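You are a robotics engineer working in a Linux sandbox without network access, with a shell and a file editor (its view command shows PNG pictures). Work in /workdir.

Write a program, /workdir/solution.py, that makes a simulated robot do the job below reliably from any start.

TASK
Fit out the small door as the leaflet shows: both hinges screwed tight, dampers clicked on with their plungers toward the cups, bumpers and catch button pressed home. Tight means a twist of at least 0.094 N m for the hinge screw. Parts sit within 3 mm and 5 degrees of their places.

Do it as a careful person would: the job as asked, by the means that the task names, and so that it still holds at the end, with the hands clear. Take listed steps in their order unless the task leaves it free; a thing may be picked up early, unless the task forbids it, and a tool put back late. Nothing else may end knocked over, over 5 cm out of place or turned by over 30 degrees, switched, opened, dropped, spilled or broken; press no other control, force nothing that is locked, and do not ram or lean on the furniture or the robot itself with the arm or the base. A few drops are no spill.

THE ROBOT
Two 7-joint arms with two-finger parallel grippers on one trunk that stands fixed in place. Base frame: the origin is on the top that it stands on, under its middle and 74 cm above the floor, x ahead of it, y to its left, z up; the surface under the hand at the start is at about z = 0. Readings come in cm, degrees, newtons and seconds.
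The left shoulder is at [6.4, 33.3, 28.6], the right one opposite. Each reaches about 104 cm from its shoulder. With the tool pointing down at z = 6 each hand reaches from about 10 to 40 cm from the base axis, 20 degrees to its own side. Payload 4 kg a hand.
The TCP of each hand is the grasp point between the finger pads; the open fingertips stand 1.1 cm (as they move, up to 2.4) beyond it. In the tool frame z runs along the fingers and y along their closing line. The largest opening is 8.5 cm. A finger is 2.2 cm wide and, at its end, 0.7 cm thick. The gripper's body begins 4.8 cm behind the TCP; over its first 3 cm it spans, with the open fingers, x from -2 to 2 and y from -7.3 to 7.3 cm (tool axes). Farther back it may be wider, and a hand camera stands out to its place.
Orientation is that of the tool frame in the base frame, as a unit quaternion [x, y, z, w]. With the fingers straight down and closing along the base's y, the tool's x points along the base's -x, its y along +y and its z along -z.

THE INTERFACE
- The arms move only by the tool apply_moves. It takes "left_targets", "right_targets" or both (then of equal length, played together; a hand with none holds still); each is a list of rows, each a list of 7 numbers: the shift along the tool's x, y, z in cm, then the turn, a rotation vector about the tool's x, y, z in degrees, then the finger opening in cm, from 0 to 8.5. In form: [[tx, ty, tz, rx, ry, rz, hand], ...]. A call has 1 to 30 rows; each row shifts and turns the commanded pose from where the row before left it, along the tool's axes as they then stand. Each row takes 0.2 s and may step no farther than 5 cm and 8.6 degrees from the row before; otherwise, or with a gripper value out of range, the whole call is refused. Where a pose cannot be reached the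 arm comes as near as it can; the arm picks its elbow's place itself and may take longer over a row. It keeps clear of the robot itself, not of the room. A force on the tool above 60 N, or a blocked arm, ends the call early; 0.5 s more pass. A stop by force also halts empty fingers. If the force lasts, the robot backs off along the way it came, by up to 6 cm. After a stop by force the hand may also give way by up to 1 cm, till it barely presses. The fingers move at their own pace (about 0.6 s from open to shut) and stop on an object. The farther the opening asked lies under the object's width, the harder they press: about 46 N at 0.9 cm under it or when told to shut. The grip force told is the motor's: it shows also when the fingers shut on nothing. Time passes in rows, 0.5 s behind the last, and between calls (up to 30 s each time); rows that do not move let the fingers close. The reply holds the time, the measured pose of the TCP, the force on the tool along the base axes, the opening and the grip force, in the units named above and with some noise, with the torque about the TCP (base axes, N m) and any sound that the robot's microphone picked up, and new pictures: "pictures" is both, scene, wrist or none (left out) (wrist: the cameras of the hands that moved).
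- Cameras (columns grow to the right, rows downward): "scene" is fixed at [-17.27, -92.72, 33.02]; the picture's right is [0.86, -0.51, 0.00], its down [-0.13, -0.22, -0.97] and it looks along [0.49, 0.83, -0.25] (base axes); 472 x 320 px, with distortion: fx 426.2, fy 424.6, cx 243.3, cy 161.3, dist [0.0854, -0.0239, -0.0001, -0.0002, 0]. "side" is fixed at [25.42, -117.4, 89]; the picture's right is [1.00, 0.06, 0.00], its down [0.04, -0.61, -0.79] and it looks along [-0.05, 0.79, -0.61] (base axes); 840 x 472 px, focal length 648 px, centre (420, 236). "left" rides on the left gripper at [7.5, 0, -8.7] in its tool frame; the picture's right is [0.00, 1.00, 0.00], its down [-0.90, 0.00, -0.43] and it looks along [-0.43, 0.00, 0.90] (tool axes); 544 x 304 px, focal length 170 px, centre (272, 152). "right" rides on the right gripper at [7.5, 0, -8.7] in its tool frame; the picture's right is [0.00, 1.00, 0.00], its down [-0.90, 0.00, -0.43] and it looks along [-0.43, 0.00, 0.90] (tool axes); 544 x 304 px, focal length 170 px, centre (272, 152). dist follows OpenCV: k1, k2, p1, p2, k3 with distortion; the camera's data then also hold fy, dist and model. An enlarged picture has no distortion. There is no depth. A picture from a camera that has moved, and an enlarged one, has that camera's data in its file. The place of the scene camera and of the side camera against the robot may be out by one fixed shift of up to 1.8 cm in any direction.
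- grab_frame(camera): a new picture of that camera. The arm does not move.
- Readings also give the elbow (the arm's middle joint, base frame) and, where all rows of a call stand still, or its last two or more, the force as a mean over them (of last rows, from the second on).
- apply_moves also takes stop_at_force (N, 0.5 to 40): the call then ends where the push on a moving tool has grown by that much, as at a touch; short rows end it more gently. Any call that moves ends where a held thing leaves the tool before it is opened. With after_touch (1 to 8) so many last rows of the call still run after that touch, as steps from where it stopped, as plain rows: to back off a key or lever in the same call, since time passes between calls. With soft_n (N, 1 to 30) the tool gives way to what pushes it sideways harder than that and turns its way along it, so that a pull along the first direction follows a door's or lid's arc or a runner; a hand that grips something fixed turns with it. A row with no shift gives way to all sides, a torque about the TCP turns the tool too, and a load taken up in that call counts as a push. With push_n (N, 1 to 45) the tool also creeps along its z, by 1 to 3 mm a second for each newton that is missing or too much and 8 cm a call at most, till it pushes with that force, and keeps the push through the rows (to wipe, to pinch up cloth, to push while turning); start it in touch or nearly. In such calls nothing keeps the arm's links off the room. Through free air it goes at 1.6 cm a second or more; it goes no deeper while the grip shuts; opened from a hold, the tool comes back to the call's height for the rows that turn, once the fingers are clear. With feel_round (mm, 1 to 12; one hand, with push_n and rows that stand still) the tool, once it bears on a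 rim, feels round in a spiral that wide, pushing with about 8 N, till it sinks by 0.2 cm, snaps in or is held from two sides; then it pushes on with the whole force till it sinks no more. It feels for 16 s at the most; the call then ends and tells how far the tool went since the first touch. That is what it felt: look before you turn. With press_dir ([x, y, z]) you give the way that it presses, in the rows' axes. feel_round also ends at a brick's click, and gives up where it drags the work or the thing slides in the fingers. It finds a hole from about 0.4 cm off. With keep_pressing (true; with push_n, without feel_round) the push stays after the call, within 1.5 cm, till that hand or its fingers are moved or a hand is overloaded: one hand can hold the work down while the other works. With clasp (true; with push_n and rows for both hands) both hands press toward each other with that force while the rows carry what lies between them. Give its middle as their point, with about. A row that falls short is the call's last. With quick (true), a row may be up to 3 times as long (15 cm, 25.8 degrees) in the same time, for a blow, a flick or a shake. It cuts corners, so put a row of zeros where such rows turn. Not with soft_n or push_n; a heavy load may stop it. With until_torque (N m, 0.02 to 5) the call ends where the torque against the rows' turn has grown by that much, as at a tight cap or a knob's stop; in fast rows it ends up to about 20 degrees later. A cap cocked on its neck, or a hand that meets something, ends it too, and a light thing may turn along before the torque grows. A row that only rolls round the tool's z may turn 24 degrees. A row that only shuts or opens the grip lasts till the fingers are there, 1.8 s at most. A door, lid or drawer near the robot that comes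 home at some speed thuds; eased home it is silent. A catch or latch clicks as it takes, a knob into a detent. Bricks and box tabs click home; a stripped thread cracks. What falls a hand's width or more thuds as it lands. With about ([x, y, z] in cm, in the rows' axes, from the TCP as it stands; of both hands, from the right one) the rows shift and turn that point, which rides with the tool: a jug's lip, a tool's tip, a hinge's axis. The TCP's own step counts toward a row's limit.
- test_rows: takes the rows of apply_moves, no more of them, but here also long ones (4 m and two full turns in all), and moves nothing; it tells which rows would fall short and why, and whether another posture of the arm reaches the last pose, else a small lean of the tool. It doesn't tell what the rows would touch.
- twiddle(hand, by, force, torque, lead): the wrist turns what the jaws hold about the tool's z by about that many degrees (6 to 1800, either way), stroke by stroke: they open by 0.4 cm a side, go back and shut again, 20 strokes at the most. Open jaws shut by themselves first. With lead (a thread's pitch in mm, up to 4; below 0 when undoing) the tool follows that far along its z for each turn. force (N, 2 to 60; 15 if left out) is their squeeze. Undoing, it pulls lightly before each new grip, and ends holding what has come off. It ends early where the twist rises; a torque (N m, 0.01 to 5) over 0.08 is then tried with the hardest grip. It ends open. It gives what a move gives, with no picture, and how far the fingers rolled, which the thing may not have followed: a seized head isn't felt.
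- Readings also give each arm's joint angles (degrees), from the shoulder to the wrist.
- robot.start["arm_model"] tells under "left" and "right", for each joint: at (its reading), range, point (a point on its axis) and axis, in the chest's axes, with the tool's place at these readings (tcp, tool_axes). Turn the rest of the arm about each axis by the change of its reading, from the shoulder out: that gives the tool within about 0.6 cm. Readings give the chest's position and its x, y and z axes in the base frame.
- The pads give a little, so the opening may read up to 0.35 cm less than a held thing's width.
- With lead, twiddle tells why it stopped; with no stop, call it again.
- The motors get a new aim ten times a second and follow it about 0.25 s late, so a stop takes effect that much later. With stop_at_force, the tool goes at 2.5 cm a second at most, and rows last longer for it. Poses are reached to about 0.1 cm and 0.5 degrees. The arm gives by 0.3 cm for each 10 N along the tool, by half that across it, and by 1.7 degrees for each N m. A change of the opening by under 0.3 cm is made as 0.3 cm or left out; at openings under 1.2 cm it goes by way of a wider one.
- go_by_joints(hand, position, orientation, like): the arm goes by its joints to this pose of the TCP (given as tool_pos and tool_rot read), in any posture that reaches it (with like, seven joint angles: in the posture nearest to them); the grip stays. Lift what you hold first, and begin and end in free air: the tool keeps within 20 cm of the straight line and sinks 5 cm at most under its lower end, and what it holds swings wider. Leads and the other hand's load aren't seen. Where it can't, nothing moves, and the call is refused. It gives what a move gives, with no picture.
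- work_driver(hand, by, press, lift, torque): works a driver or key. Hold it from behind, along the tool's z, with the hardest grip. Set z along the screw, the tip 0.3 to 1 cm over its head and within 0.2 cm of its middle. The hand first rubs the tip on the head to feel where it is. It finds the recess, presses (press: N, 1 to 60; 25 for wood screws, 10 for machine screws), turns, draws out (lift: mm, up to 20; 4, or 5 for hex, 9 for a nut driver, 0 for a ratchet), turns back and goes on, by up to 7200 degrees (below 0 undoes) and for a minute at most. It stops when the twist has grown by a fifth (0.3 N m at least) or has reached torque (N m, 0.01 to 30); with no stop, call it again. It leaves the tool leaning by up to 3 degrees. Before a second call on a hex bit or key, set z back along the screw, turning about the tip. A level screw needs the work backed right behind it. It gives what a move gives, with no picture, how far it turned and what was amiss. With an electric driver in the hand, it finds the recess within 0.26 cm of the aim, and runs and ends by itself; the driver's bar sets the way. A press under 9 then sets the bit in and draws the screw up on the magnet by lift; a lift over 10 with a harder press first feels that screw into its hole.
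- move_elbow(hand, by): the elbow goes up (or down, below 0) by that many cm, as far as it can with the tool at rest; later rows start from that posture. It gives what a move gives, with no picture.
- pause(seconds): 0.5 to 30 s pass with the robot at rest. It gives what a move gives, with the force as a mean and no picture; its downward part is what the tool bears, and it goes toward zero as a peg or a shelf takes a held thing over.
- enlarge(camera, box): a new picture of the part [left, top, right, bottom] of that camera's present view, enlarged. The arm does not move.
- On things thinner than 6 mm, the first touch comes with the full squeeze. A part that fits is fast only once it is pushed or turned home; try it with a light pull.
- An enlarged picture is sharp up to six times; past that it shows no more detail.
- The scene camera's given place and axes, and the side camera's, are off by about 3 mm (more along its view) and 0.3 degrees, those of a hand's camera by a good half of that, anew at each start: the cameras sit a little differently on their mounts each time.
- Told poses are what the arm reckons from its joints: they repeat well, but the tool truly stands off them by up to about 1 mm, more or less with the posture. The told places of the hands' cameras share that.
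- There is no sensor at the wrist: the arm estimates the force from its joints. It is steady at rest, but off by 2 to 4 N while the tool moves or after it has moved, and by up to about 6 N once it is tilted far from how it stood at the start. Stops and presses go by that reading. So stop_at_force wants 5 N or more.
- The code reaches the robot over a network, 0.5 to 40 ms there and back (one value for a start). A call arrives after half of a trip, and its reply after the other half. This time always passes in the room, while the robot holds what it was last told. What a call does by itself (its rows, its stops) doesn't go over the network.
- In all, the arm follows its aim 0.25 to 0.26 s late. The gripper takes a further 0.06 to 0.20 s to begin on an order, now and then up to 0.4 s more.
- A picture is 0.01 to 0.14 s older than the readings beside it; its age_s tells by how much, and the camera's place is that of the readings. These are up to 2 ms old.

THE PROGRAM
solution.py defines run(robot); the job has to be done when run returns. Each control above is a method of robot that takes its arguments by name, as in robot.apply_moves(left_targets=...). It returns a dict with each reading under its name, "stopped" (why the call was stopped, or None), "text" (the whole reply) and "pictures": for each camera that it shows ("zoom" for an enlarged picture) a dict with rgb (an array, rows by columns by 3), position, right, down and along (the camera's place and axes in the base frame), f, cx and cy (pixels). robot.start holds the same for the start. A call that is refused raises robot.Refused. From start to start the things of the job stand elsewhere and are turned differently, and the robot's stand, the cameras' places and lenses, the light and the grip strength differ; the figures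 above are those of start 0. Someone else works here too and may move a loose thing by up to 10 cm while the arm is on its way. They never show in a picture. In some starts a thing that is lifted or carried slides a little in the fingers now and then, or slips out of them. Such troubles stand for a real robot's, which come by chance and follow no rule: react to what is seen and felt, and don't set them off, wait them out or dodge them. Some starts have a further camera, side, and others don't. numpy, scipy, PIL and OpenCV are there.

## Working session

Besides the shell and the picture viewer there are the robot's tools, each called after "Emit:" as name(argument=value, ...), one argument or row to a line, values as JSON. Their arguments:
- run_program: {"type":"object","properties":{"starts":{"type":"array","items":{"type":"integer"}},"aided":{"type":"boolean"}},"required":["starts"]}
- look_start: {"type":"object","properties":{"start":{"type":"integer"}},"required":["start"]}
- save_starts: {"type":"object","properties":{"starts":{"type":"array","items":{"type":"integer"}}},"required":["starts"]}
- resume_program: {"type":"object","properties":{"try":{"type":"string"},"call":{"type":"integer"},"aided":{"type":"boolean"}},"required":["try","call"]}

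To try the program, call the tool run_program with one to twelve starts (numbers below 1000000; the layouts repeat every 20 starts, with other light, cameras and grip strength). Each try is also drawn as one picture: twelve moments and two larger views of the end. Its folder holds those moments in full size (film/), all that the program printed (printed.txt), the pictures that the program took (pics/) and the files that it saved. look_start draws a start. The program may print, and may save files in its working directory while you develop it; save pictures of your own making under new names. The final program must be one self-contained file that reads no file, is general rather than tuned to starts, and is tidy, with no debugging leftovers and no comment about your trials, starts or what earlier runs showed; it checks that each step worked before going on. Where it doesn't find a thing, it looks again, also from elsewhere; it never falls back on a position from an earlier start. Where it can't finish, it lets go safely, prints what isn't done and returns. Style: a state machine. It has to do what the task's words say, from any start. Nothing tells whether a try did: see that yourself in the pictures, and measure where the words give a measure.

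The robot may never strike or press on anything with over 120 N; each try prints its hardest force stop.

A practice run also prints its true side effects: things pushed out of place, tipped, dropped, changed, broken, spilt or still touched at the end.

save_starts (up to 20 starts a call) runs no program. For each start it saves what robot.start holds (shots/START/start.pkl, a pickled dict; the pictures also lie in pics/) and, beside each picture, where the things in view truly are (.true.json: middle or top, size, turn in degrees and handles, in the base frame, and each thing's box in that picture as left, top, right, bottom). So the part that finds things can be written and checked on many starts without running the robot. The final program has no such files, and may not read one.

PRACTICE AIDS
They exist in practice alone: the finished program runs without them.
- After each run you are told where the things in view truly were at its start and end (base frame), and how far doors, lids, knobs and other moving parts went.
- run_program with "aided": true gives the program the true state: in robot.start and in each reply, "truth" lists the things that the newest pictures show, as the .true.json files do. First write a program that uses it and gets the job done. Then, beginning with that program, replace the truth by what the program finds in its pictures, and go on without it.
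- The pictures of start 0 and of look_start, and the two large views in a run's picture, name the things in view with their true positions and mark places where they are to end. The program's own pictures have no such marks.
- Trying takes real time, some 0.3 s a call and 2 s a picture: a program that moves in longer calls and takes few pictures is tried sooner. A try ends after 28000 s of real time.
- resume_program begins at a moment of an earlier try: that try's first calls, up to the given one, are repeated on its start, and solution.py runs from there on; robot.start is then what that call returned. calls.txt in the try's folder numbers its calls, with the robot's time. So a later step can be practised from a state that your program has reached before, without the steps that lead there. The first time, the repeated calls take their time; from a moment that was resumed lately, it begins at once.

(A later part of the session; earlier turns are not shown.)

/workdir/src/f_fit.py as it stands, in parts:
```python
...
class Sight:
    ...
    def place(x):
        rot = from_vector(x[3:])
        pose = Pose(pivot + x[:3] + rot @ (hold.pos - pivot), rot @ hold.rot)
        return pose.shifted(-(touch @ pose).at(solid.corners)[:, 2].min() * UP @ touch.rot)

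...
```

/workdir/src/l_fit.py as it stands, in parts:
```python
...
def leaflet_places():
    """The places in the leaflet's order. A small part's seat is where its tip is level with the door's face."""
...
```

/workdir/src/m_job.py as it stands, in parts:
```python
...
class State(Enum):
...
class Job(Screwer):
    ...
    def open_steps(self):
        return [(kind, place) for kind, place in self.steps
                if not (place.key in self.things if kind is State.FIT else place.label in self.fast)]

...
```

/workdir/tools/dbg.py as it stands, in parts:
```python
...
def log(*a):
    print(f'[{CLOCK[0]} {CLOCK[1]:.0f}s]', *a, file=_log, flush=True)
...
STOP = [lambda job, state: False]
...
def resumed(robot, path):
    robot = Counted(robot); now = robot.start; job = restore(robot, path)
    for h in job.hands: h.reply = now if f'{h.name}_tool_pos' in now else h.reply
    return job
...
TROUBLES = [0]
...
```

```bash
cd /workdir && ls && wc -l src/*.py && cat tools/res.py && cat tools/resume.txt && cat tools/mk && cat tools/e18.py && cat tools/dbg.py
```

```text
pics
runs
shots
solution.py
src
start0
tools
view
   149 src/a_core.py
   235 src/b_arm.py
   185 src/c_shapes.py
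   169 src/d_eye.py
    96 src/e_door.py
   149 src/f_fit.py
   137 src/g_find.py
   147 src/h_pegs.py
   218 src/h_things.py
   298 src/i_room.py
   110 src/j_survey.py
    82 src/j_track.py
   248 src/k_handle.py
   250 src/l_fit.py
    86 src/l_screw.py
   205 src/m_job.py
  2764 total
def run(robot):
    import glob as _g
    now = robot.start; best = (9e9, None, 0)
    for line in open('/workdir/tools/resume.txt'):
        d, more = line.split()
        for row in open(f'/workdir/runs/{d}/ck.txt'):
            v = row.split(); x = np.array(v[1:], float)
            e = np.linalg.norm(x[1:] - np.r_[now['left_tool_pos'], now['right_tool_pos']]) + 0.3 * abs(x[0] - now['t'])
            best = min(best, (e, f'/workdir/runs/{d}/ck_{v[0]}.pkl', int(more)))
    old = resumed(robot, best[1]); log('RESUME', best)
    job = Job(old.robot); fresh = {k: v for k, v in job.__dict__.items() if k in ('steps', 'failures', 'clearings', 'begun')}
    job.__dict__.update(old.__dict__); job.__dict__.update(fresh)
    by = {p.label: p for _, p in job.steps}
    job.place = old.place and by[old.place.label]; job.begun = {by[p.label] for p in old.begun}
    n = len(job.open_steps())
    STOP[0] = lambda job, state: TROUBLES[0] >= 8 or (state is State.CHOOSE and len(job.open_steps()) <= n - best[2] and best[2] < n and not job.holder)
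    job.run(State.CHOOSE)
038_start91 1
038_start103 1
038_start102 2
038_start107 3
#!/bin/sh
cd /workdir; cat src/[a-z]_*.py tools/dbg.py "$@" > solution.py; python3 -m pyflakes solution.py 2>/dev/null | grep -v "imported but\|redefinition" | head; python3 -c "import ast;ast.parse(open('/workdir/solution.py').read())"
def run(robot):
    STOP[0] = lambda job, state: TROUBLES[0] >= 12
    Job(Counted(robot)).run()


import pickle, time, io, os, traceback
np.set_printoptions(precision=2, suppress=True, linewidth=170)
_log = open('log.txt','w')
def log(*a):
    print(f'[{CLOCK[0]} {CLOCK[1]:.0f}s]', *a, file=_log, flush=True)
CLOCK = [0, 0.0]; TRUTH = []; LAST = [None]
class Counted:
    def __init__(s, robot): s._r, s.start, s.Refused = robot, robot.start, robot.Refused; LAST[0] = robot.start
    def __getattr__(s, name):
        def call(**k):
            try: r = getattr(s._r, name)(**k)
            except s._r.Refused as e:
                log('  REFUSED', name, str(e)[:160]); raise
            CLOCK[0] += 1; CLOCK[1] = r.get('t', CLOCK[1]) or CLOCK[1]
            if 'left_tool_pos' in r: LAST[0] = r
            if r.get('truth'): TRUTH[:] = r['truth']
            if r.get('stopped'): log('   stopped', name, r['stopped'])
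            for l in r['text'].split('\n'):
                if l.startswith('heard'): log('  ', l)
            return r
        return call
def save(name, pic):
    cv2.imwrite(name+'.png', pic['rgb'][..., ::-1])
def fixed_zoom(robot, cam, P, k, name):
    pic = robot.start['pictures'].get(cam) or robot.grab_frame(camera=cam)['pictures'][cam]
    H, W = pic['rgb'].shape[:2]
    d = np.asarray(P, float) - pic['position']; z = d @ pic['along']
    u, v = pic['cx'] + pic['f']*(d @ pic['right'])/z, pic['cy'] + pic['f']*(d @ pic['down'])/z
    w, h = W/k, H/k
    l = float(np.clip(u-w/2, 0, W-w)); t = float(np.clip(v-h/2, 0, H-h))
    save(name, robot.enlarge(camera=cam, box=[l, t, l+w, t+h])['pictures']['zoom'])
def keep(name, view):
    cv2.imwrite(name+'.png', np.clip(view.rgb[..., ::-1]+0.5,0,255).astype(np.uint8)); pickle.dump({k: v for k, v in view.__dict__.items() if k in ('f','centre','gap','white')} | dict(told=(view.told.pos, view.told.rot), camera=(view.camera.pos, view.camera.rot), tool=(view.tool.pos, view.tool.rot), load=view.load and (_names()[id(view.load.solid)], view.load.pose.pos, view.load.pose.rot)), open(name+'.pkl', 'wb'))
def say(A, tag):
    r = A.reply; extra = [l for l in r['text'].split('\n') if not any(l.startswith(k) for k in ('t:', 'chest', 'left_', 'right_', 'left joints', 'right joints', 'truth'))]
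    log(tag, A.pose.pos, 'F', A.force, 'gap', A.gap, [e[:110] for e in extra] or '')

# checkpoints: constants and classes are stored by name
_G = globals()
def _names():
    return {id(v): k for k, v in _G.items() if isinstance(v, (Solid, Peg, type)) and getattr(v, '__module__', '') == _G['__name__']} | {id(getattr(p, a)): f'{n}.{a}' for n, p in (('SCREW', SCREW), ('BUMPER', BUMPER), ('BUTTON', BUTTON)) for a in ('solid', 'cap')}
def checkpoint(B, name):
    names = _names()
    class P(pickle.Pickler):
        def persistent_id(s, o): return 'robot' if isinstance(o, Counted) else names.get(id(o))
        def reducer_override(s, o):
            if isinstance(o, State): return (getattr, (State, o.name))
            if type(o).__module__ == _G['__name__'] and not isinstance(o, type): return (object.__new__, (type(o),), o.__dict__)
            return NotImplemented
    for h in B.hands: h.reply = {k: v for k, v in h.reply.items() if k != 'pictures'}
    with open(f'ck_{name}.pkl', 'wb') as f: P(f).dump((B, list(CLOCK)))
    with open('ck.txt', 'a') as f: print(name, CLOCK[1], *LAST[0]['left_tool_pos'], *LAST[0]['right_tool_pos'], file=f)
def restore(robot, path):
    class U(pickle.Unpickler):
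        def persistent_load(s, k): return robot if k == 'robot' else eval(k, _G)
    B, CLOCK[:] = U(open(path, 'rb')).load()
    return B

_wr = Arm.rehearse
def _would(self, poses):
    t = _wr(self, poses) if self.robot else ''
    if 'short' in t: log('  SHORT', self.goal.pos, '->', poses[-1].pos, *lean_and_yaw(poses[-1].rot), self.joints, len(poses), t[:200])
    return t
Arm.rehearse = _would
_wt = Hand.way_to
def _way(self, goal, loose=False):
    t=time.process_time(); p=_wt(self, goal, loose); t=time.process_time()-t
    if p is None or t>1.5: log('  way', self.name, self.goal.pos, '->', goal.pos, lean_and_yaw(goal.rot)[0], round(lean_and_yaw(goal.rot)[1]), p and len(p), f'{t:.1f}s')
    return p
Hand.way_to = _way
_pl = Arm.play
def _play(self, poses, **o):
    g0 = self.goal
    ok = _pl(self, poses, **o)
    if not ok and not o: log('  HELD', self.name, g0.pos, '->', poses[-1].pos, 'at', self.pose.pos, np.array(self.off(poses[-1])), self.reply['stopped'], self.joints, self.force)
    return ok
Arm.play = _play
_lk = Eye.look
def _look(self, *a, **k):
    v = _lk(self, *a, **k); v.name = f'v{CLOCK[0]:04d}'; keep(v.name, v); return v
Eye.look = _look

def _short(x):
    if isinstance(x, Pose): return f'{x.pos}y{x.yaw:.1f}t{np.linalg.norm(swing(UP, x.rot[:,2])):.1f}'
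    if isinstance(x, (float, np.floating)): return f'{x:.2f}'
    if isinstance(x, (tuple, list)): return "" if len(x) > 4 and isinstance(x[0], Body) else "(" + " ".join(_short(y) for y in x) + ")"
    if isinstance(x, Part): return f'{x.name}{x.tilt:.0f}@{_short(x.pose)}'
    if isinstance(x, Loose): return f'{x.name}@{_short(x.pose)}'
    if isinstance(x, Hand): return x.name
    if isinstance(x, Place): return x.label
    if isinstance(x, View): return getattr(x, 'name', 'view')
    if isinstance(x, Grasp): return f"{'FPM'[x.use]}w{x.width:.1f}c{x.cost:.1f}"
    if isinstance(x, (np.ndarray, bool, np.bool_, int, str, type(None))): return str(x)
    return '.'
def trace(owner, name, args=True, pre=False):
    f = owner[name] if isinstance(owner, dict) else getattr(owner, name)
    def g(*a, **k):
        shown = _short(a[0 if isinstance(owner, dict) or owner is Arm or issubclass(owner, Loose) else 1:]) if args else ''
        if pre: log(' >', name, shown)
        r = f(*a, **k)
        if not pre: log(' =', name, shown, '->', _short(r))
        return r
    if isinstance(owner, dict): owner[name] = g
    else: setattr(owner, name, g)
def true_near(p, reach=4.0):
    t = [t for t in TRUTH if 'size' in t and np.linalg.norm(np.array(t['centre']) - p) < reach and 'door' not in t['name']]
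    return '; '.join(f"{x['name'][:9]} {x['centre']} {x['yaw']} {x['tilt']}" for x in t)
for _c in (Large, Part, Driver): trace(_c, 'refit')
for _n in ('fit_seated_hinge', 'fit_offered', 'fit_standing', 'fit_door', 'identify_small', 'identify_large'): trace(_G, _n)
trace(Arm, 'press')
_fh = fit_held
def fit_held(solid, grasp, view, spread, touch):
    tool, score = _fh(solid, grasp, view, spread, touch); views = [view]
    a, b = grasp.tool.inverse(), tool.inverse()
    log(' = held', _short(views), 'shift', b.at(grasp.point) - a.at(grasp.point), 'turn', to_vector(b.rot @ a.rot.T), f'score {score:.2f}')
    pickle.dump(dict(solid=_names()[id(solid)], tool=(grasp.tool.pos, grasp.tool.rot), point=grasp.point, views=[v.name for v in views], spread=spread, touch=touch and (touch.pos, touch.rot), out=(tool.pos, tool.rot)), open(f'held{CLOCK[0]:04d}.pkl', 'wb'))
    return tool, score
_pk = Handler.pick
def _pick(self, hand, thing, grasp):
    p = thing.pose @ grasp.tool
    log(' > pick', _short((hand, thing, grasp)), 'lean', lean_and_yaw(p.rot)[0].round(), 'yaw', round(lean_and_yaw(p.rot)[1]), 'spare', hand.access([p], grasp.opening, thing.ground, [thing]))
    _pk(self, hand, thing, grasp); log('   lifted gap', hand.gap)
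Handler.pick = _pick
_fl = Arm.feel; STEPS = []
def _feel(self, pose, beyond, *a, **k):
    STEPS.clear(); r = _fl(self, pose, beyond, *a, **k)
    log('   feel', self.name, pose.pos, '->', _short(r), '| ' + ' '.join(STEPS[-5:]))
    return r
Arm.feel = _feel
_pl2 = Arm.play
def _play2(self, poses, **o):
    ok = _pl2(self, poses, **o); e = (self.pose.pos - poses[-1].pos) * 100
    STEPS.append(f'({e[0]:.0f},{e[1]:.0f},{e[2]:.0f};{self.force[2]:.0f})')
    if o.get('push_n'): log('   push', o['push_n'], self.pose.pos, self.force)
    return ok
Arm.play = _play2
_gr = Arm.grip
def _grip(self, opening):
    g = _gr(self, opening)
    if opening == 0: log('   grip', self.name, g, self.force)
    return g
Arm.grip = _grip
_st = Job.step
STOP = [lambda job, state: False]
def _step(self, state):
    if state is State.CHOOSE: checkpoint(self, f'{CLOCK[0]:04d}')
    else: log('STATE', state.name, self.place and self.place.label, f'cpu {time.process_time():.0f}')
    if STOP[0](self, state): return State.END
    return _st(self, state)
Job.step = _step
_rc = Job.recover
def _recover(self, state, trouble):
    log('TROUBLE', trouble); return _rc(self, state, trouble)
Job.recover = _recover
def resumed(robot, path):
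    robot = Counted(robot); now = robot.start; job = restore(robot, path)
    for h in job.hands: h.reply = now if f'{h.name}_tool_pos' in now else h.reply
    return job
trace(_G, 'find_bit')
_tk = Arm.take
def _take(self, reply):
    r = _tk(self, reply)
    if 'turned' in reply['text'] or 'twist' in reply['text'] or 'recess' in reply['text']: say(self, '   driver')
    return r
Arm.take = _take
LAB = []
TROUBLES = [0]
_rc2 = Job.recover
def _recover2(self, state, trouble):
    TROUBLES[0] += 1; return _rc2(self, state, trouble)
Job.recover = _recover2
trace(Arm, 'tug')
trace(Fitter, 'sink', args=False)

trace(Screwer, 'tap_driver'); trace(Fitter, 'dropped_in'); trace(Handler, 'nudge', pre=True)
```

```bash
cd /workdir && cat src/m_job.py
```

```text
# ----------------------------------------------------------------------------- the state machine

class State(Enum):
    SURVEY = auto()
    RETREAT = auto()
    CHOOSE = auto()
    FIND = auto()
    SEEK = auto()
    CLEAR_AWAY = auto()
    PICK = auto()
    NUDGE = auto()
    SET_DOWN = auto()
    PASS_OVER = auto()
    FIT = auto()
    PRESS = auto()
    TAKE_DRIVER = auto()
    DRIVE = auto()
    RETURN_DRIVER = auto()
    FINISH = auto()
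    END = auto()


class Job(Screwer):
    """Each state does one step, checks it, and tells the next state; a step that fails leads to recover."""

    PATIENCE = 16           # failures and detours for one place

    def __init__(self, robot):
        super().__init__(robot)
        places = leaflet_places()
        self.steps = [(State.FIT, place) for place in places[:6]] + [(State.DRIVE, place) for place in places[2:6]]
        self.steps += [(kind, place) for place in places[6:] for kind in (State.FIT, State.PRESS)]
        self.place = None
        self.failures = Counter()
        self.clearings = Counter()
        self.nudging = None     # the thing that is to be pushed into the open, and how
        self.missing = []       # the things that have to be seen anew, each with a point near it
        self.searches = []      # the stocks that are to be completed, each with a point to begin at

    @property
    def holder(self):
        return next((hand for hand in self.hands if hand.held), None)

    def open_steps(self):
        return [(kind, place) for kind, place in self.steps
                if not (place.key in self.things if kind is State.FIT else place.label in self.fast)]

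    def seats_for(self, thing):
        """The seats of the next place that a thing can go to."""
        places = [place for kind, place in self.open_steps() if kind is State.FIT and place.name == thing.name]
        return self.seats(places[0] if places else self.place)

    def on_survey(self):
        self.survey()
        self.searches = [(SMALL_STOCK, self.things["screw board"].pose.pos), (LARGE_STOCK, self.things["hinge board"].pose.pos)]
        return State.CHOOSE

    def on_retreat(self):
        for hand in sorted(self.hands, key=lambda hand: -hand.goal.pos[2]):
            hand.park()
        return State.CHOOSE

    def on_choose(self):
        kind, self.place = (self.open_steps() or [(State.FINISH, None)])[0]
        held = self.holder and self.holder.held
        if kind is State.FINISH or self.failures[self.place] > self.PATIENCE:
            return State.RETURN_DRIVER if isinstance(held, Driver) else State.SET_DOWN if held else State.FINISH
        if isinstance(held, Driver):
            held_well = self.holder.grasp.tool.pos[2] < -0.8
            return State.DRIVE if kind is State.DRIVE and held_well else State.RETURN_DRIVER
        if held and held.name != self.place.name:
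            return State.SET_DOWN
        if held:
            return {FIT: State.FIT, PASS: State.PASS_OVER, MOVE: State.SET_DOWN}[self.holder.grasp.use]
        if self.missing:
            return State.SEEK
        if self.searches:
            return State.FIND
        if kind is not State.FIT:
            return State.TAKE_DRIVER if kind is State.DRIVE else kind
        if self.clearings[self.place] < 3 and self.in_the_way(self.place):
            return State.CLEAR_AWAY
        return State.PICK if self.known(self.place.name) else State.FIND

    def on_find(self):
        stock, board = (SMALL_STOCK, "screw board") if self.place.peg else (LARGE_STOCK, "hinge board")
        self.find(*self.searches.pop() if self.searches else (stock, self.things[board].pose.pos))
        return State.CHOOSE

    def on_seek(self):
        thing, near = self.missing.pop()
        stock = LARGE_STOCK if thing.name in LARGE_STOCK else SMALL_STOCK
        self.searches.append((stock, near))
        at_hole = self.place.peg and self.place.name == thing.name and self.place.key not in self.things
        if not (at_hole and np.linalg.norm((self.seats(self.place)[0].pos - near)[:2]) < 2.5 and self.dropped_in(self.place)):
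            self.inspect(self.under(near), stock)
        return State.CHOOSE

    def take_one(self, things):
        """Picks up the thing that is easiest to take; one that lies too badly is first pushed into the open."""
        ways = [(*way, thing) for thing in things for way in islice(self.ways_to_take(thing, self.seats_for(thing)), 1)]
        cost, hand, grasp, thing = min(ways, key=lambda way: way[0], default=(99.0, None, None, things[0]))
        if cost > 19.0 and thing.ground != BOARD_TOP and (nudge := next(self.nudges(thing), None)):
            self.nudging = (thing, *nudge)
            return State.NUDGE
        if not ways:
            raise Lost(thing, thing.middle, "can't be grasped where it seems to be")
        self.pick(hand, thing, grasp)
        return State.CHOOSE

    def on_clear_away(self):
        self.clearings[self.place] += 1
        return self.take_one(self.in_the_way(self.place))

    def on_pick(self):
        return self.take_one(self.known(self.place.name))

    def on_nudge(self):
        thing, _, _, shift = self.nudging
        self.nudge(*self.nudging)
        self.missing.append((thing, thing.middle + shift))
        self.failures[self.place] += 1
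        return State.CHOOSE

    def on_set_down(self):
        thing = self.set_down(self.holder, self.seats_for(self.holder.held))
        self.missing.append((thing, thing.middle))
        self.failures[self.place] += 1
        return State.CHOOSE

    def on_pass_over(self):
        self.pass_over(self.holder, self.seats(self.place))
        return State.CHOOSE

    def on_fit(self):
        fitters = {"hinge": self.fit_hinge, "screw": self.fit_screw, "damper": self.fit_damper}
        hand = self.holder
        fitters.get(self.place.name, self.fit_peg)(hand, self.place)
        if hand.snapped and (State.PRESS, self.place) in self.steps:
            self.fast.add(self.place.label)
        return State.CHOOSE

    def on_press(self):
        self.press_home(self.place)
        self.fast.add(self.place.label)
        return State.CHOOSE

    def on_take_driver(self):
        self.take_driver()
        return State.CHOOSE

    def on_drive(self):
        self.drive(self.place)
        self.fast.add(self.place.label)
        return State.CHOOSE

    def on_return_driver(self):
        self.return_driver()
        return State.CHOOSE

    def on_finish(self):
        for hand in self.hands:
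            hand.park()
        return State.END

    def recover(self, state, trouble):
        """The state to go on from after a failure."""
        self.failures[self.place] += 1
        if self.failures[self.place] > self.PATIENCE + 3:
            return State.END
        for hand in self.hands:
            try:
                hand.check_load()
            except Lost as loss:
                trouble = loss
        if isinstance(trouble, Lost):
            self.room.forget(trouble.thing)
            if not isinstance(trouble.thing, Driver):
                self.missing.append((trouble.thing, trouble.near))
        elif self.holder and not isinstance(self.holder.held, Driver):
            self.holder.grasp.failures += 1
            if self.holder.grasp.failures > 1:
                self.holder.grasp.use = MOVE
        if state is State.SURVEY:
            return state if self.failures[self.place] < 4 else State.END
        return State.RETREAT if isinstance(trouble, Stuck) and state is not State.RETREAT else State.CHOOSE

    def step(self, state):
        try:
            return getattr(self, f"on_{state.name.lower()}")()
        except (Failed, self.robot.Refused) as trouble:
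            print(f"{state.name.lower().replace('_', ' ')}: {trouble}")
            return self.recover(state, trouble)

    def run(self, state=State.SURVEY):
        while state is not State.END:
            state = self.step(state)
        left = [place.label for _, place in self.open_steps()]
        print("Not done: " + ", ".join(dict.fromkeys(left)) if left else "The door is fitted out.")


def run(robot):
    Job(robot).run()
```

```bash
cd /workdir && cat > tools/res.py <<'EOF'
def run(robot):
    now = robot.start; best = (9e9, None, 0)
    for line in open('/workdir/tools/resume.txt'):
        d, more = line.split()
        for row in open(f'/workdir/runs/{d}/ck.txt'):
            v = row.split(); x = np.array(v[1:], float)
            e = np.linalg.norm(x[1:] - np.r_[now['left_tool_pos'], now['right_tool_pos']]) + 0.3 * abs(x[0] - now['t'])
            best = min(best, (e, f'/workdir/runs/{d}/ck_{v[0]}.pkl', int(more)))
    job = resumed(robot, best[1]); log('RESUME', best)
    places = leaflet_places()
    job.steps = [(State.FIT, place) for place in places[:6]] + [(State.DRIVE, place) for place in places[2:6]]
    job.steps += [(kind, place) for place in places[6:] for kind in (State.FIT, State.PRESS)]
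    job.failures, job.clearings, job.nudging = Counter(), Counter(), None
    by = {p.label: p for _, p in job.steps}
    job.place = job.place and by[job.place.label]; job.begun = {by[p.label] for p in job.begun}
    for h in job.hands: h.__dict__.setdefault('snapped', False)
    n = len(job.open_steps())
    STOP[0] = lambda job, state: TROUBLES[0] >= 8 or (state is State.CHOOSE and len(job.open_steps()) <= n - best[2] and best[2] < n and not job.holder)
    job.run(State.CHOOSE)
EOF
tools/mk tools/res.py; cat src/b_arm.py
```

```text
# ----------------------------------------------------------------------------- arms

class Kinematics:
    """The joints of one arm, to foresee what it can reach and which way its wrist must roll."""

    def __init__(self, model, chest):
        self.rest = np.array(model["at"])
        self.high = np.max(model["range"], axis=1)
        self.points = chest.at(model["point"])
        self.axes = np.array([unit(chest.rot @ a) for a in model["axis"]])
        axes = Rotation.from_matrix(np.array(model["tool_axes"]).T).as_matrix()
        self.tool = chest @ Pose(model["tcp"], axes)
        self.shoulder = np.r_[self.points[0, :2], self.points[1, 2]]
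        self.wrist_length = np.linalg.norm(self.points[5] - self.tool.pos)
        self.senses = np.where(np.arange(7) % 2, 1.0, -np.sign(self.axes[0, 2]))
        self.upper_arm, self.forearm = np.linalg.norm(np.diff(self.points[[1, 3, 5]], axis=0), axis=1)

    def forward(self, joints):
        """The tool's pose and the Jacobian (cm and degrees, per degree)."""
        rot, shift = np.eye(3), np.zeros(3)
        points, axes = np.empty((7, 3)), np.empty((7, 3))
        for i in range(7):
            points[i], axes[i] = rot @ self.points[i] + shift, rot @ self.axes[i]
            rot = rot @ turn(self.axes[i], joints[i] - self.rest[i])
            shift = points[i] - rot @ self.points[i]
        tool = Pose(shift, rot) @ self.tool
        return tool, np.vstack([np.radians(np.cross(axes, tool.pos - points)).T, axes.T])

    def follow(self, joints, poses):
        """The joints after tracking poses with the least motion, and the least room to a limit;
        that is negative where the tool is left behind."""
        joints, room = np.array(joints, float), np.inf
        for pose in poses:
            for _ in range(2):
                tool, jac = self.forward(joints)
                error = np.r_[pose.pos - tool.pos, to_vector(pose.rot @ tool.rot.T)]
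                free = np.ones(7, bool)
                for _ in range(2):
                    step = (jac * free).T @ np.linalg.solve((jac * free) @ jac.T + 1e-3 * np.eye(6), error)
                    free &= (np.abs(joints + step) < self.high - 2.0) | (joints * step < 0.0)
                joints += free * step * min(1.0, 40.0 / (np.abs(step).max() + 1e-9))
            behind = np.linalg.norm(jac @ (free * step) - error) > 0.4
            room = min(room, np.min(self.high - np.abs(joints)), 25.0 - np.abs(step).max(), -1.0 if behind else np.inf)
        return joints, room

    def posture(self, poses):
        """The joints (with the wrist plain, and flipped over), the wrists and the elbows
        that take the tool to some poses with the elbow raised."""
        pos, rot = np.array([pose.pos for pose in poses]), np.array([pose.rot for pose in poses])
        wrist = pos - self.wrist_length * rot[:, :, 2]
        length, way = np.linalg.norm(wrist - self.shoulder, axis=1), unit(wrist - self.shoulder)
        side = unit(np.cross(UP, way))
        along = (self.upper_arm ** 2 - self.forearm ** 2 + length ** 2) / (2.0 * length)
        out = np.sqrt(np.maximum(self.upper_arm ** 2 - along ** 2, 0.0))
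        elbow = self.shoulder + along[:, None] * way + out[:, None] * np.cross(way, side)
        upper, fore = unit(elbow - self.shoulder), unit(wrist - elbow)
        pivot = unit(np.cross(fore, rot[:, :, 2]))
        pivot *= np.sign(np.sum(pivot * side, axis=1))[:, None]

        def angle(a, b, axis):
            return np.degrees(np.arctan2(np.sum(np.cross(a, b) * axis, axis=1), np.sum(a * b, axis=1)))

        joints = [angle(side, np.array([0.0, 1.0, 0.0]), UP), angle(UP, upper, side), 0.0 * length,
                  angle(upper, fore, side), angle(side, pivot, fore), angle(fore, rot[:, :, 2], pivot),
                  angle(-pivot, rot[:, :, 1], rot[:, :, 2])]
        plain = np.column_stack(joints) * self.senses
        return np.array([plain, wrap(plain * (1, 1, 1, 1, 1, -1, 1) + (0, 0, 0, 0, 180, 0, 180))]), wrist, elbow

    @staticmethod
    def easy(joints):
        return np.all(np.abs(joints) < (150.0, 120.0, 90.0, 141.5, 163.0, 110.0, 163.0), axis=-1) & (joints[..., 3] > 25.0)

    def comfortable(self, joints):
        """Whether the wrist's joints have room left for fine work."""
        return np.all(np.abs(joints[4:]) < self.high[4:] - (8.0, 4.0, 8.0))

    def reaches(self, poses):
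        """Which poses are within easy reach."""
        joints, wrist, _ = self.posture(poses)
        return self.easy(joints).any(0) & (np.linalg.norm((wrist - self.shoulder)[:, :2], axis=1) > 16.0)

    def lead(self, joints, a, b, loose):
        """The poses from a to b with the wrist rolling the way that its limit allows,
        and the joints at their end; None where there is no such way."""
        wanted = 0.0 if loose else max(0.0, min(3.0, np.min(self.high - np.abs(joints)) - 1.0))
        for extra in (0, -1, 1):
            poses = between(a, b, extra)
            if len(poses) < 50:
                end, room = self.follow(joints, poses)
                if room > wanted:
                    return poses, end
        return None


class Arm:
    """One arm with its newest readings and the pose that it was last told to take."""

    def __init__(self, robot, name):
        self.robot, self.name = robot, name
        start = robot.start
        chest = Pose(start["chest position"], np.array(start["chest axes"]).T)
        self.kin = Kinematics(start["arm_model"][name], chest)
        self.reply = start
        self.opening = 8.5
        self.goal, self.free_moves = self.pose, 5
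        self.touch = None       # where it was last held up
        self.snapped = False    # whether it has snapped something home

    def reading(self, key):
        return np.array(self.reply[f"{self.name}_{key}"], float)

    @property
    def pose(self):
        return Pose(self.reading("tool_pos"), Rotation.from_quat(self.reading("tool_rot")).as_matrix())

    @property
    def gap(self):
        return float(self.reading("finger_gap"))

    @property
    def force(self):
        return self.reading("ft_force")

    @property
    def joints(self):
        return self.reading("joint angles")

    def take(self, reply):
        """Takes the reply of a call that left the commanded pose unknown."""
        self.reply = reply
        self.goal, self.free_moves = self.pose, 0
        return reply

    def off(self, pose):
        """How far the tool is from a pose, as distance and angle."""
        step = self.pose.inverse() @ pose
        return np.linalg.norm(step.pos), np.linalg.norm(to_vector(step.rot))

    def rows(self, poses):
        rows, last = [], self.goal
        for pose in poses:
            step = last.inverse() @ pose
            rows.append([*map(float, step.pos), *map(float, to_vector(step.rot)), self.opening])
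            last = pose
        return rows

    def play(self, poses, **options):
        """Moves through poses; tells whether the last one was reached unhindered."""
        for first in range(0, len(poses), 30):
            part = poses[first:first + 30]
            self.reply = self.robot.apply_moves(**{f"{self.name}_targets": self.rows(part)}, **options)
            self.snapped |= "snap" in self.reply["text"].lower()
            distance, angle = self.off(part[-1])
            if self.reply["stopped"] or "push_n" in options or distance > 0.8 or angle > 3.0:
                self.take(self.reply)
                return False
            self.goal = part[-1]
        return True

    def line(self, pose, stride=4.0, **options):
        return self.play(between(self.goal, pose, 0, stride), **options)

    def fly(self, poses, **options):
        """A move in free air. The joints stick a little, so only the mean error is taken out."""
        if not self.play(poses, **options):
            return False
        self.free_moves += 1
        error = self.goal.inverse() @ self.pose
        share = 1.0 / min(self.free_moves + 1, 8)
        self.goal = self.goal @ Pose(share * error.pos, from_vector(share * to_vector(error.rot)))
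        return True

    def feel(self, pose, beyond, way=-UP, firm=0.26, step=0.15):
        """Goes along a way in small steps, to a pose and so far beyond it, till something holds
        the tool up. Tells how far short of the pose that was, or None where nothing did."""
        self.goal = self.goal.shifted(0.6 * (self.pose.pos - self.goal.pos))
        ahead, free = (pose.pos - self.goal.pos) @ way, self.force @ way
        for left in np.linspace(ahead, -beyond, int(np.ceil((ahead + beyond) / step - 0.1)) + 1)[1:]:
            error = self.pose.pos - self.goal.pos
            if left > 0.0 and error @ way > -0.14:
                self.goal = self.goal.shifted(0.5 * (error - way * (error @ way)))
            moved = self.play([pose.shifted(-left * way)])
            lag = (self.goal.pos - self.pose.pos) @ way
            if not moved or lag + 0.02 * (free - self.force @ way) > firm:
                self.touch = self.pose
                self.play([self.goal.shifted(-(lag + 0.02) * way)])
                return (pose.pos - self.touch.pos) @ way
        return None

    def tug(self):
        """Pulls up lightly, and tells whether something holds the tool down."""
        return self.feel(self.goal.raised(0.35), 0.0, UP, step=0.1) is not None

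    def press(self, forces):
        """Presses straight down with one force after another until something snaps home, and eases off."""
        down = (-UP @ self.goal.rot).tolist()
        for force in forces:
            if not self.snapped:
                self.hold_still(8, push_n=force, press_dir=down)
        self.hold_still(8, push_n=5.0, press_dir=down)

    def hold_still(self, count=1, **options):
        return self.play([self.goal] * count, **options)

    def rest(self, seconds=0.5):
        self.reply = self.robot.pause(seconds=seconds)

    def grip(self, opening):
        self.opening = float(opening)
        self.hold_still()
        return self.gap

    def rehearse(self, poses):
        """What the robot says when it is asked to follow poses."""
        some = [poses[round(k)] for k in np.linspace(0, len(poses) - 1, min(len(poses), 30))]
        return self.robot.test_rows(**{f"{self.name}_targets": self.rows(some)})["text"]

    def raise_elbow(self):
        """Takes the elbow up again where it has sunk to one side."""
        sunk = self.kin.posture([self.goal])[2][0, 2] - self.reading("elbow")[2]
        if sunk > 1.5:
            self.take(self.robot.move_elbow(hand=self.name, by=float(sunk)))

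    def swing_to(self, pose, joints):
        """Goes to a pose by the joints; tells whether it could."""
        try:
            self.reply = self.robot.go_by_joints(
                hand=self.name, position=pose.pos.tolist(), like=joints.tolist(),
                orientation=Rotation.from_matrix(pose.rot).as_quat().tolist())
        except self.robot.Refused:
            return False
        self.take(self.reply)
        return self.off(pose)[0] < 1.0
```

```bash
cd /workdir && cat src/l_fit.py src/l_screw.py
```

```text
# ----------------------------------------------------------------------------- fitting things to the door

class Place:
    """Where a thing goes: a seat on the door or on the hinge of another place, the marks there
    that the camera aims by, and the step from the seat to a face that the thing can be tapped on."""

    def __init__(self, name, number, hinge, seat, marks, tap, peg=None):
        self.name, self.label, self.hinge, self.seat, self.tap, self.peg = name, f"{name} {number}", hinge, seat, tap, peg
        self.key, self.base = f"fitted {self.label}", hinge.key if hinge else "door"
        self.marks, self.yaws = np.atleast_2d(marks), range(0, 360, 20 if peg else 360)

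    def above(self, height):
        """The place for a tool that works so high above the seat, and may be turned any way."""
        twin = copy(self)
        twin.seat, twin.yaws = self.seat.raised(height), range(0, 360, 20)
        return twin


def leaflet_places():
    """The places in the leaflet's order. A small part's seat is where its tip is level with the door's face."""
    def in_door(peg, number, hole):
        return Place(peg.name, number, None, Pose(hole + peg.tip * UP), hole, (0.0, -1.9, 0.0), peg)

    hinges = [Place("hinge", k + 1, None, Pose(HINGE_SEATS[k] + FLANGE * UP, rot_z(-90.0)),
                    SCREW_HOLES[2 * k:2 * k + 2], (0.0, 5.0, 1.13)) for k in range(2)]
    screws = [Place("screw", 2 * k + j + 1, hinges[k], Pose(hole + (SCREW.tip - FLANGE) * UP),
                    [hole, hole, -hole, CUP], (-3.5, 0.0, 0.0), SCREW) for k in range(2) for j, hole in enumerate(FLANGE_HOLES)]
    dampers = [Place("damper", k + 1, hinges[k], Pose((4.9, 0.0, 2.87), rot_z(180.0)),
                     [*FLANGE_HOLES, (7.2, 0.0, ARM_TOP)], (0.0, 0.96, 0.64)) for k in range(2)]
    bumpers = [in_door(BUMPER, k + 1, hole) for k, hole in enumerate(BUMPER_HOLES)]
    return hinges + screws + dampers + bumpers + [in_door(BUTTON, 1, BUTTON_HOLE)]


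PRESSES = (15.0, 25.0, 35.0, 45.0)
ASKEW = 9.0               # the most that a loose hinge may be turned in its cup
PEG_DEPTH = 0.9           # how far a bumper or button goes into its hole
CLICK = 0.15              # how far above its home a push fit begins to hold


def round_about(pose):
    """A tool pose, and where else to try when a thing does not go in there; first along the closing line."""
    across = heading(pose.rot[:, 1])
    return [pose] + [pose.shifted(reach * level(across + way + 30.0 * (number % 2)))
                     for number, reach in enumerate((0.1, 0.17, 0.2)) for way in (0, 180, 60, 240, 120, 300)]


def side_to_side(pose):
    """A tool pose, and others to either side of it along the closing line."""
    return [pose.shifted(reach * level(heading(pose.rot[:, 1]))) for reach in (0.0, 0.12, -0.12, 0.24, -0.24, 0.36, -0.36,
                                                                               0.06, -0.06, 0.18, -0.18)]


class Fitter(Handler):
    """Fits what a hand holds to its place."""

    def __init__(self, robot):
        super().__init__(robot)
        self.fast = set()       # the labels of the places where the thing is screwed tight or snapped home

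    def seats(self, place):
        base = self.things[place.base].pose if place.base in self.things else self.seats(place.hinge)[0]
        return [(base @ place.seat).nudged(turned=(0.0, 0.0, yaw)) for yaw in place.yaws]

    def in_the_way(self, place):
        """The loose things that lie too near a place to be left there."""
        solid = place.peg.solid if place.peg else DAMPER if place.hinge else HINGE
        filled = boxes_of([Body(solid, self.seats(place)[0])])
        return [thing for thing in self.room.loose if thing.name != place.name and gaps(boxes_of([thing]), filled, 3.0).min() < 2.3]

    def bring(self, hand, place, grasp, step):
        """Takes the hand to a step off a place, in the axes of its base. Gives the function that tells the tool's pose at the seat."""
        base = self.things[place.base]
        for _, pose in self.seatings(self.use(hand), grasp, self.seats(place), DOOR_TOP)[:8]:
            if hand.travel(pose.shifted(base.pose.rot @ step)):
                hand.check_load()
                seat = base.pose.inverse() @ pose @ grasp.tool.inverse()
                return lambda: base.pose @ seat @ grasp.tool
        raise Stuck(f"the {hand.name} hand can't get to the place of {place.label}")

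    def tap(self, hand, place, seated):
        """Feels for the face beside a place. Gives a tool pose at which the load's lowest point is at height 0."""
        pose = seated().shifted(self.things[place.base].pose.rot @ place.tap)
        face = (pose @ hand.load.pose).at(hand.held.whole.corners)[:, 2].min()
        hand.go(pose.raised(1.8))
        hand.line(pose.raised(0.7), 0.3, stop_at_force=8.0)
        if hand.feel(pose, 0.8) is None:
            raise Failed(f"the {hand.held.name} does not stand out of the fingers")
        touch = hand.touch.raised(-face)
        hand.move(hand.goal.raised(1.5))
        return touch

    def locate(self, place, view):
        """Corrects where the door is by a close view of a place on it; tells whether the view shows that place."""
        base, door = self.things[place.base], self.things["door"].pose
        if base.solid is HINGE:
            pose, score = fit_seated_hinge(view, base.pose, [body for body in self.room.fittings if body is not base])
            square = score > CLEAR and abs(wrap(pose.yaw - self.seats(place.hinge)[0].yaw)) < ASKEW
            if square:
                self.place_door(door.shifted(pose.at(CUP) - base.pose.at(CUP)))
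                base.pose = pose
            return square
        marks = door.at(place.marks)
        holes = np.vstack([find_holes(view, DOOR_TOP, marks.mean(0), 4.5, cap) for cap in (255.0, 130.0, 85.0, 55.0)])
        ours, theirs = pair_up(marks, holes, 1.0)
        if len(ours) == len(marks):
            change = fit_flat(marks, holes[theirs])
            turned = abs(change.yaw) > 0.8
            self.place_door(change @ door if turned else door.shifted(holes[theirs].mean(0) - marks.mean(0)))
        return len(ours) == len(marks)

    def sight(self, hand, place, seated, heights):
        """Looks at a place past the load, and finds the door anew if the place is not there."""
        for attempt in range(3):
            marks = self.things[place.base].pose.at(place.marks)
            around = np.vstack([ring(*mark, 0.8, 8)[0] for mark in marks])
            hand.peek(seated(), around, np.array(heights) + 1.5 * attempt)
            shown = [around, hand.goal.at(hand.load.pose.at(hand.held.whole.middles))]
            view = hand.look(np.vstack(shown), 1.1, 40.0)
            hand.check_load()
            if self.locate(place, view):
                return view
            if attempt == 1:
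                self.find_door_again(hand)
        screws = self.room.named("fitted screw")
        if place.hinge and all(np.linalg.norm(screw.pose.pos - marks.mean(0)) > 8.0 for screw in screws):
            raise self.missed(place.hinge, "has moved in its cup")
        raise Failed(f"the place of {place.label} is not to be seen")

    def show(self, hand):
        """A view of the load against the door's plain face."""
        door, tip = self.things["door"].pose, hand.load.pose.at(hand.held.whole.middles[0])
        spots = [door.at((x, y, 0.0)) for x, y in product((0.0, -6.0, 6.0), (1.0, 4.0))]
        spots.sort(key=lambda spot: any(np.linalg.norm(spot - other.pose.pos) < 5.0 for other in self.room.loose))
        for spot, rot in product(spots, (aim(lean_and_yaw(hand.goal.rot)[1]), hand.goal.rot)):
            pose = Pose(spot - rot @ (tip + 12.0 * unit(tip - CAMERA.pos)), rot)
            if hand.kin.reaches([pose])[0] and hand.spare([pose], None, hand.load)[0] > 0.5 and hand.travel(pose):
                break
        view = hand.look(hand.goal.at(hand.load.pose.at(hand.held.whole.corners)), 1.4)
        hand.check_load()
        return view

    def take_aim(self, hand, place):
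        """Brings the load above its place, finds how it sits in the hand, and gives the tool's pose at the seat."""
        seated = self.bring(hand, place, hand.grasp, place.tap + 2.5 * UP)
        for _ in range(3):
            self.sight(hand, place, seated, (2.5, 4.0, 6.0) if place.name == "hinge" else (1.3, 2.2, 3.5))
            touch = self.tap(hand, place, seated)
            tool, score = fit_held(hand.held.whole, hand.grasp, self.show(hand), hand.held.play, touch)
            if score < (FAINT if place.peg else CLEAR):
                raise Failed(f"the {hand.held.name} does not sit in the hand as it should")
            turned = np.linalg.norm(to_vector(tool.rot.T @ hand.grasp.tool.rot))
            hand.grasp.tool = tool
            if turned < 6.0:
                break
        hand.go(seated().raised(2.6 if place.name == "hinge" else 1.8))
        return seated()

    def sink(self, hand, probes, above, beyond, proud, firm=0.26):
        """Lowers the load from above one pose after another, until it snaps home
        or stops less than so proud of the pose. Gives the pose at which it did."""
        hand.snapped = False
        for probe in probes:
            hand.move(probe.raised(above))
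            short = hand.feel(probe, beyond, firm=firm)
            hand.check_load()
            if short is None or short < proud or hand.snapped:
                return probe
            hand.move(hand.goal.raised(max(probe.pos[2] + above - hand.goal.pos[2], 0.2)))
        raise Failed(f"the {hand.held.name} does not go in")

    def note(self, place, solid, height=0.0):
        """Takes note of a thing at its place."""
        body = self.things[place.key] = Body(solid, self.seats(place)[0].raised(height))
        return body

    def missed(self, place, how):
        """Takes note that a thing is not at its place after all, and gives the trouble to raise."""
        body = self.things.pop(place.key)
        return Lost(Loose(place.name, body.solid, body.pose, DOOR_TOP), body.pose.at(body.solid.middles[0]), how)

    def fit_hinge(self, hand, place):
        self.sink(hand, round_about(self.take_aim(hand, place)), 1.6, 0.3, 0.6, 0.45)
        self.let_go(hand)
        hinge = self.note(place, HINGE)
        view = hand.look(hinge.pose.at(HINGE.corners), 0.5, 35.0)
        pose, score = fit_seated_hinge(view, hinge.pose, [])
        if score < CLEAR or np.linalg.norm(pose.pos - hinge.pose.pos) > 0.4 or abs(wrap(pose.yaw - hinge.pose.yaw)) > ASKEW / 2:
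            raise self.missed(place, "does not sit in its cup")
        hinge.pose = pose

    def fit_screw(self, hand, place):
        """Sets a screw through the flange into the hole below, till its thread holds it against a tug.
        Where the hinge has turned in its cup, the stem draws it square."""
        pose = self.sink(hand, round_about(self.take_aim(hand, place)), 0.75, 0.2, 0.13)
        squaring = (self.seats(place.hinge)[0] @ place.seat).pos - self.seats(place)[0].pos
        for probe in round_about(pose.shifted(squaring)):
            if hand.tug():
                self.let_go(hand)
                return self.note(place, SCREW.solid)
            self.sink(hand, round_about(pose), 0.6, 0.2, 0.13)
            hand.line(Pose(np.r_[probe.pos[:2], hand.goal.pos[2]], probe.rot), 0.1)
            hand.feel(probe, 0.2, step=0.1)
            pose = probe
        raise Failed("the screw does not take hold")

    def fit_damper(self, hand, place):
        """Sets a damper astride its hinge's arm."""
        self.sink(hand, side_to_side(self.take_aim(hand, place)), 1.1, 0.0, 0.33)
        self.let_go(hand)
        self.note(place, DAMPER, CLICK)

    def fit_peg(self, hand, place):
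        """Sets a bumper or button in its hole."""
        self.sink(hand, round_about(self.take_aim(hand, place).raised(-0.6)), 1.05, 0.0, 0.3)
        self.let_go(hand)
        body = self.note(place, place.peg.solid, CLICK - PEG_DEPTH)
        if fit_standing(place.peg, body.pose, hand.look(body.pose.pos, 2.2))[1] < FAINT:
            raise self.missed(place, "does not stand in its hole")

    def dropped_in(self, place):
        """Looks whether a small part that was lost stands in the hole of a place, and takes note of it if so."""
        height = 0.0 if place.hinge else CLICK - PEG_DEPTH
        view = self.closer(self.seats(place)[0].pos, 21.0, 5.0, 25.0)
        if view and place.hinge:
            self.locate(place, view)
        there = view and fit_standing(place.peg, self.seats(place)[0].raised(height), view)[1] > 2.0 * FAINT
        return there and self.note(place, place.peg.solid, height)

    def press_home(self, place):
        """Presses a damper, bumper or button home with the shut fingertips. One that does not snap counts as loose again."""
        top = place.above((place.peg.top - PEG_DEPTH if place.peg else 0.0) + 0.6)
        ways = [(cost + 0.2 * pitch, hand, tips) for pitch in (0.0, 15.0, 30.0) for hand in self.hands
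                for tips in [Grasp(aim(0.0, pitch), np.zeros(3), PAD * np.sign(pitch), 0.0, 0.0, 0.0)]
                for cost, _ in self.seatings(hand, tips, self.seats(top), DOOR_TOP) or [(99.0, None)]]
        _, hand, tips = min(ways, key=lambda way: way[0])
        hand.grip(0.0)
        home = self.bring(hand, top, tips, 1.5 * UP)().raised(-0.6)
        hand.move(home.raised(1.0))
        hand.snapped = False
        if hand.feel(home, 0.3) is None:
            hand.move(home.raised(2.5))
            raise self.missed(place, "is not at its place")
        hand.press(PRESSES)
        hand.move(hand.goal.raised(2.5))
        if not hand.snapped:
            pose = self.things.pop(place.key).pose
            self.room.loose.append(Part(place.peg, pose, 0.0, DOOR_TOP) if place.peg else Damper(pose, self.room))
            raise Failed(f"{place.label} does not snap home")


# ----------------------------------------------------------------------------- driving the screws

RECESS = 0.35             # how deep the bit sits in a screw's head
THREAD = 1.05             # how far a screw goes in from where it stands


class Screwer(Fitter):
    """Works the electric screwdriver, with the right hand."""

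    def __init__(self, robot):
        super().__init__(robot)
        self.begun = set()

    def take_driver(self):
        if "driver" not in self.things:
            self.find_drivers()
        driver = self.things["driver"]
        grasps = [grasp for _, hand, grasp in self.rated(driver, driver.grasps()) if hand is self.right]
        if not grasps:
            raise Lost(driver, driver.pose.pos, "can't be grasped where it seems to be")
        self.pick(self.right, driver, grasps[0])

    def tap_driver(self, place, seated):
        """Corrects how far the screwdriver hangs out of the hand, and tells how far it has slid down."""
        hand = self.right
        touch = self.tap(hand, place, seated)
        slid = (touch @ hand.load.pose).at((0.0, 0.0, -DRIVER_LENGTH))[2]
        hand.grasp.tool = hand.grasp.tool.raised(slid)
        return slid

    def gauge_driver(self):
        """Corrects how the screwdriver leans in the hand by where its tip is seen."""
        hand, hold = self.right, self.right.load.pose
        pivot, guess = hold.at(hand.grasp.point), hold.at((0.0, 0.0, -DRIVER_LENGTH))
        tip = find_bit(hand.look(hand.goal.at(guess - (0.8, 0.0, 0.0)), 2.6), guess)
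        if tip is None:
            raise Failed("the screwdriver's tip is not to be seen")
        rot = from_vector(swing(guess - pivot, tip - pivot))
        hand.grasp.tool = Pose(pivot + rot @ (hold.pos - pivot), rot @ hold.rot).inverse()

    def drive(self, place):
        """Drives a screw that stands in its hole until the twist rises with its head down on the flange."""
        hand, screw = self.right, self.things[place.key]
        over = place.above(SCREW.top + DRIVER_LENGTH)
        over.tap = (-5.5, 0.0, -SCREW.length)
        seated = self.bring(hand, over, hand.grasp, over.tap + 4.0 * UP)
        self.tap_driver(over, seated)
        hand.move(hand.goal.raised(1.2), 1.2)
        self.gauge_driver()
        view = self.sight(hand, over, seated, (1.5, 3.0))
        seat = self.seats(place)[0]
        depths = (0.0, 0.35, 0.7, THREAD) if place in self.begun else (0.0,)
        heads = [fit_standing(SCREW, seat.raised(-depth), view) for depth in depths]
        head, score = max(heads, key=lambda head: head[1] - np.linalg.norm((head[0].pos - seat.pos)[:2]))
        pose = seated().shifted((head.pos - seat.pos) * (1.0, 1.0, 0.0) * (score > FAINT))
        hand.go(pose.raised(1.6))
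        felt = hand.feel(pose, RECESS + 0.3 + depths[-1] if score <= FAINT or place in self.begun else -0.6, step=0.2)
        if felt is not None:
            pose = pose.raised(felt + 0.15)
        hand.move(pose.raised(0.6))
        if felt is None and (score <= FAINT or place in self.begun):
            raise self.missed(place, "is not to be felt in its hole")
        self.begun.add(place)
        reply = hand.take(self.robot.work_driver(hand=hand.name, by=3600, press=15, lift=4, torque=0.3))
        sunk = seated().pos[2] - hand.pose.pos[2] - RECESS
        hand.play([hand.goal @ Pose(np.zeros(3), rot_z(-1.0 * k)) for k in (1, 2, 3)])
        hand.line(hand.goal.backed(1.2), 0.3)
        hand.line(hand.goal.raised(2.0), 1.0)
        if sunk < THREAD - 0.3:
            sunk += self.tap_driver(over, seated)
        if "twist has grown" not in str(reply["stopped"]) or sunk < THREAD - 0.3:
            raise Failed(f"{place.label} is not tight")
        screw.pose = seat.raised(-THREAD)

    def return_driver(self):
        hand = self.right
        stand = hand.held.pose
        pose = stand @ hand.grasp.tool
        self.use(hand).go(pose.raised(9.0))
        self.sink(hand, round_about(pose.raised(5.5)), 1.6, 0.0, 0.3)
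        hand.line(pose.raised(0.5), 0.6, stop_at_force=12.0)
        hand.feel(pose, 0.5)
        self.let_go(hand)
        self.things["driver"] = Driver(stand)
```

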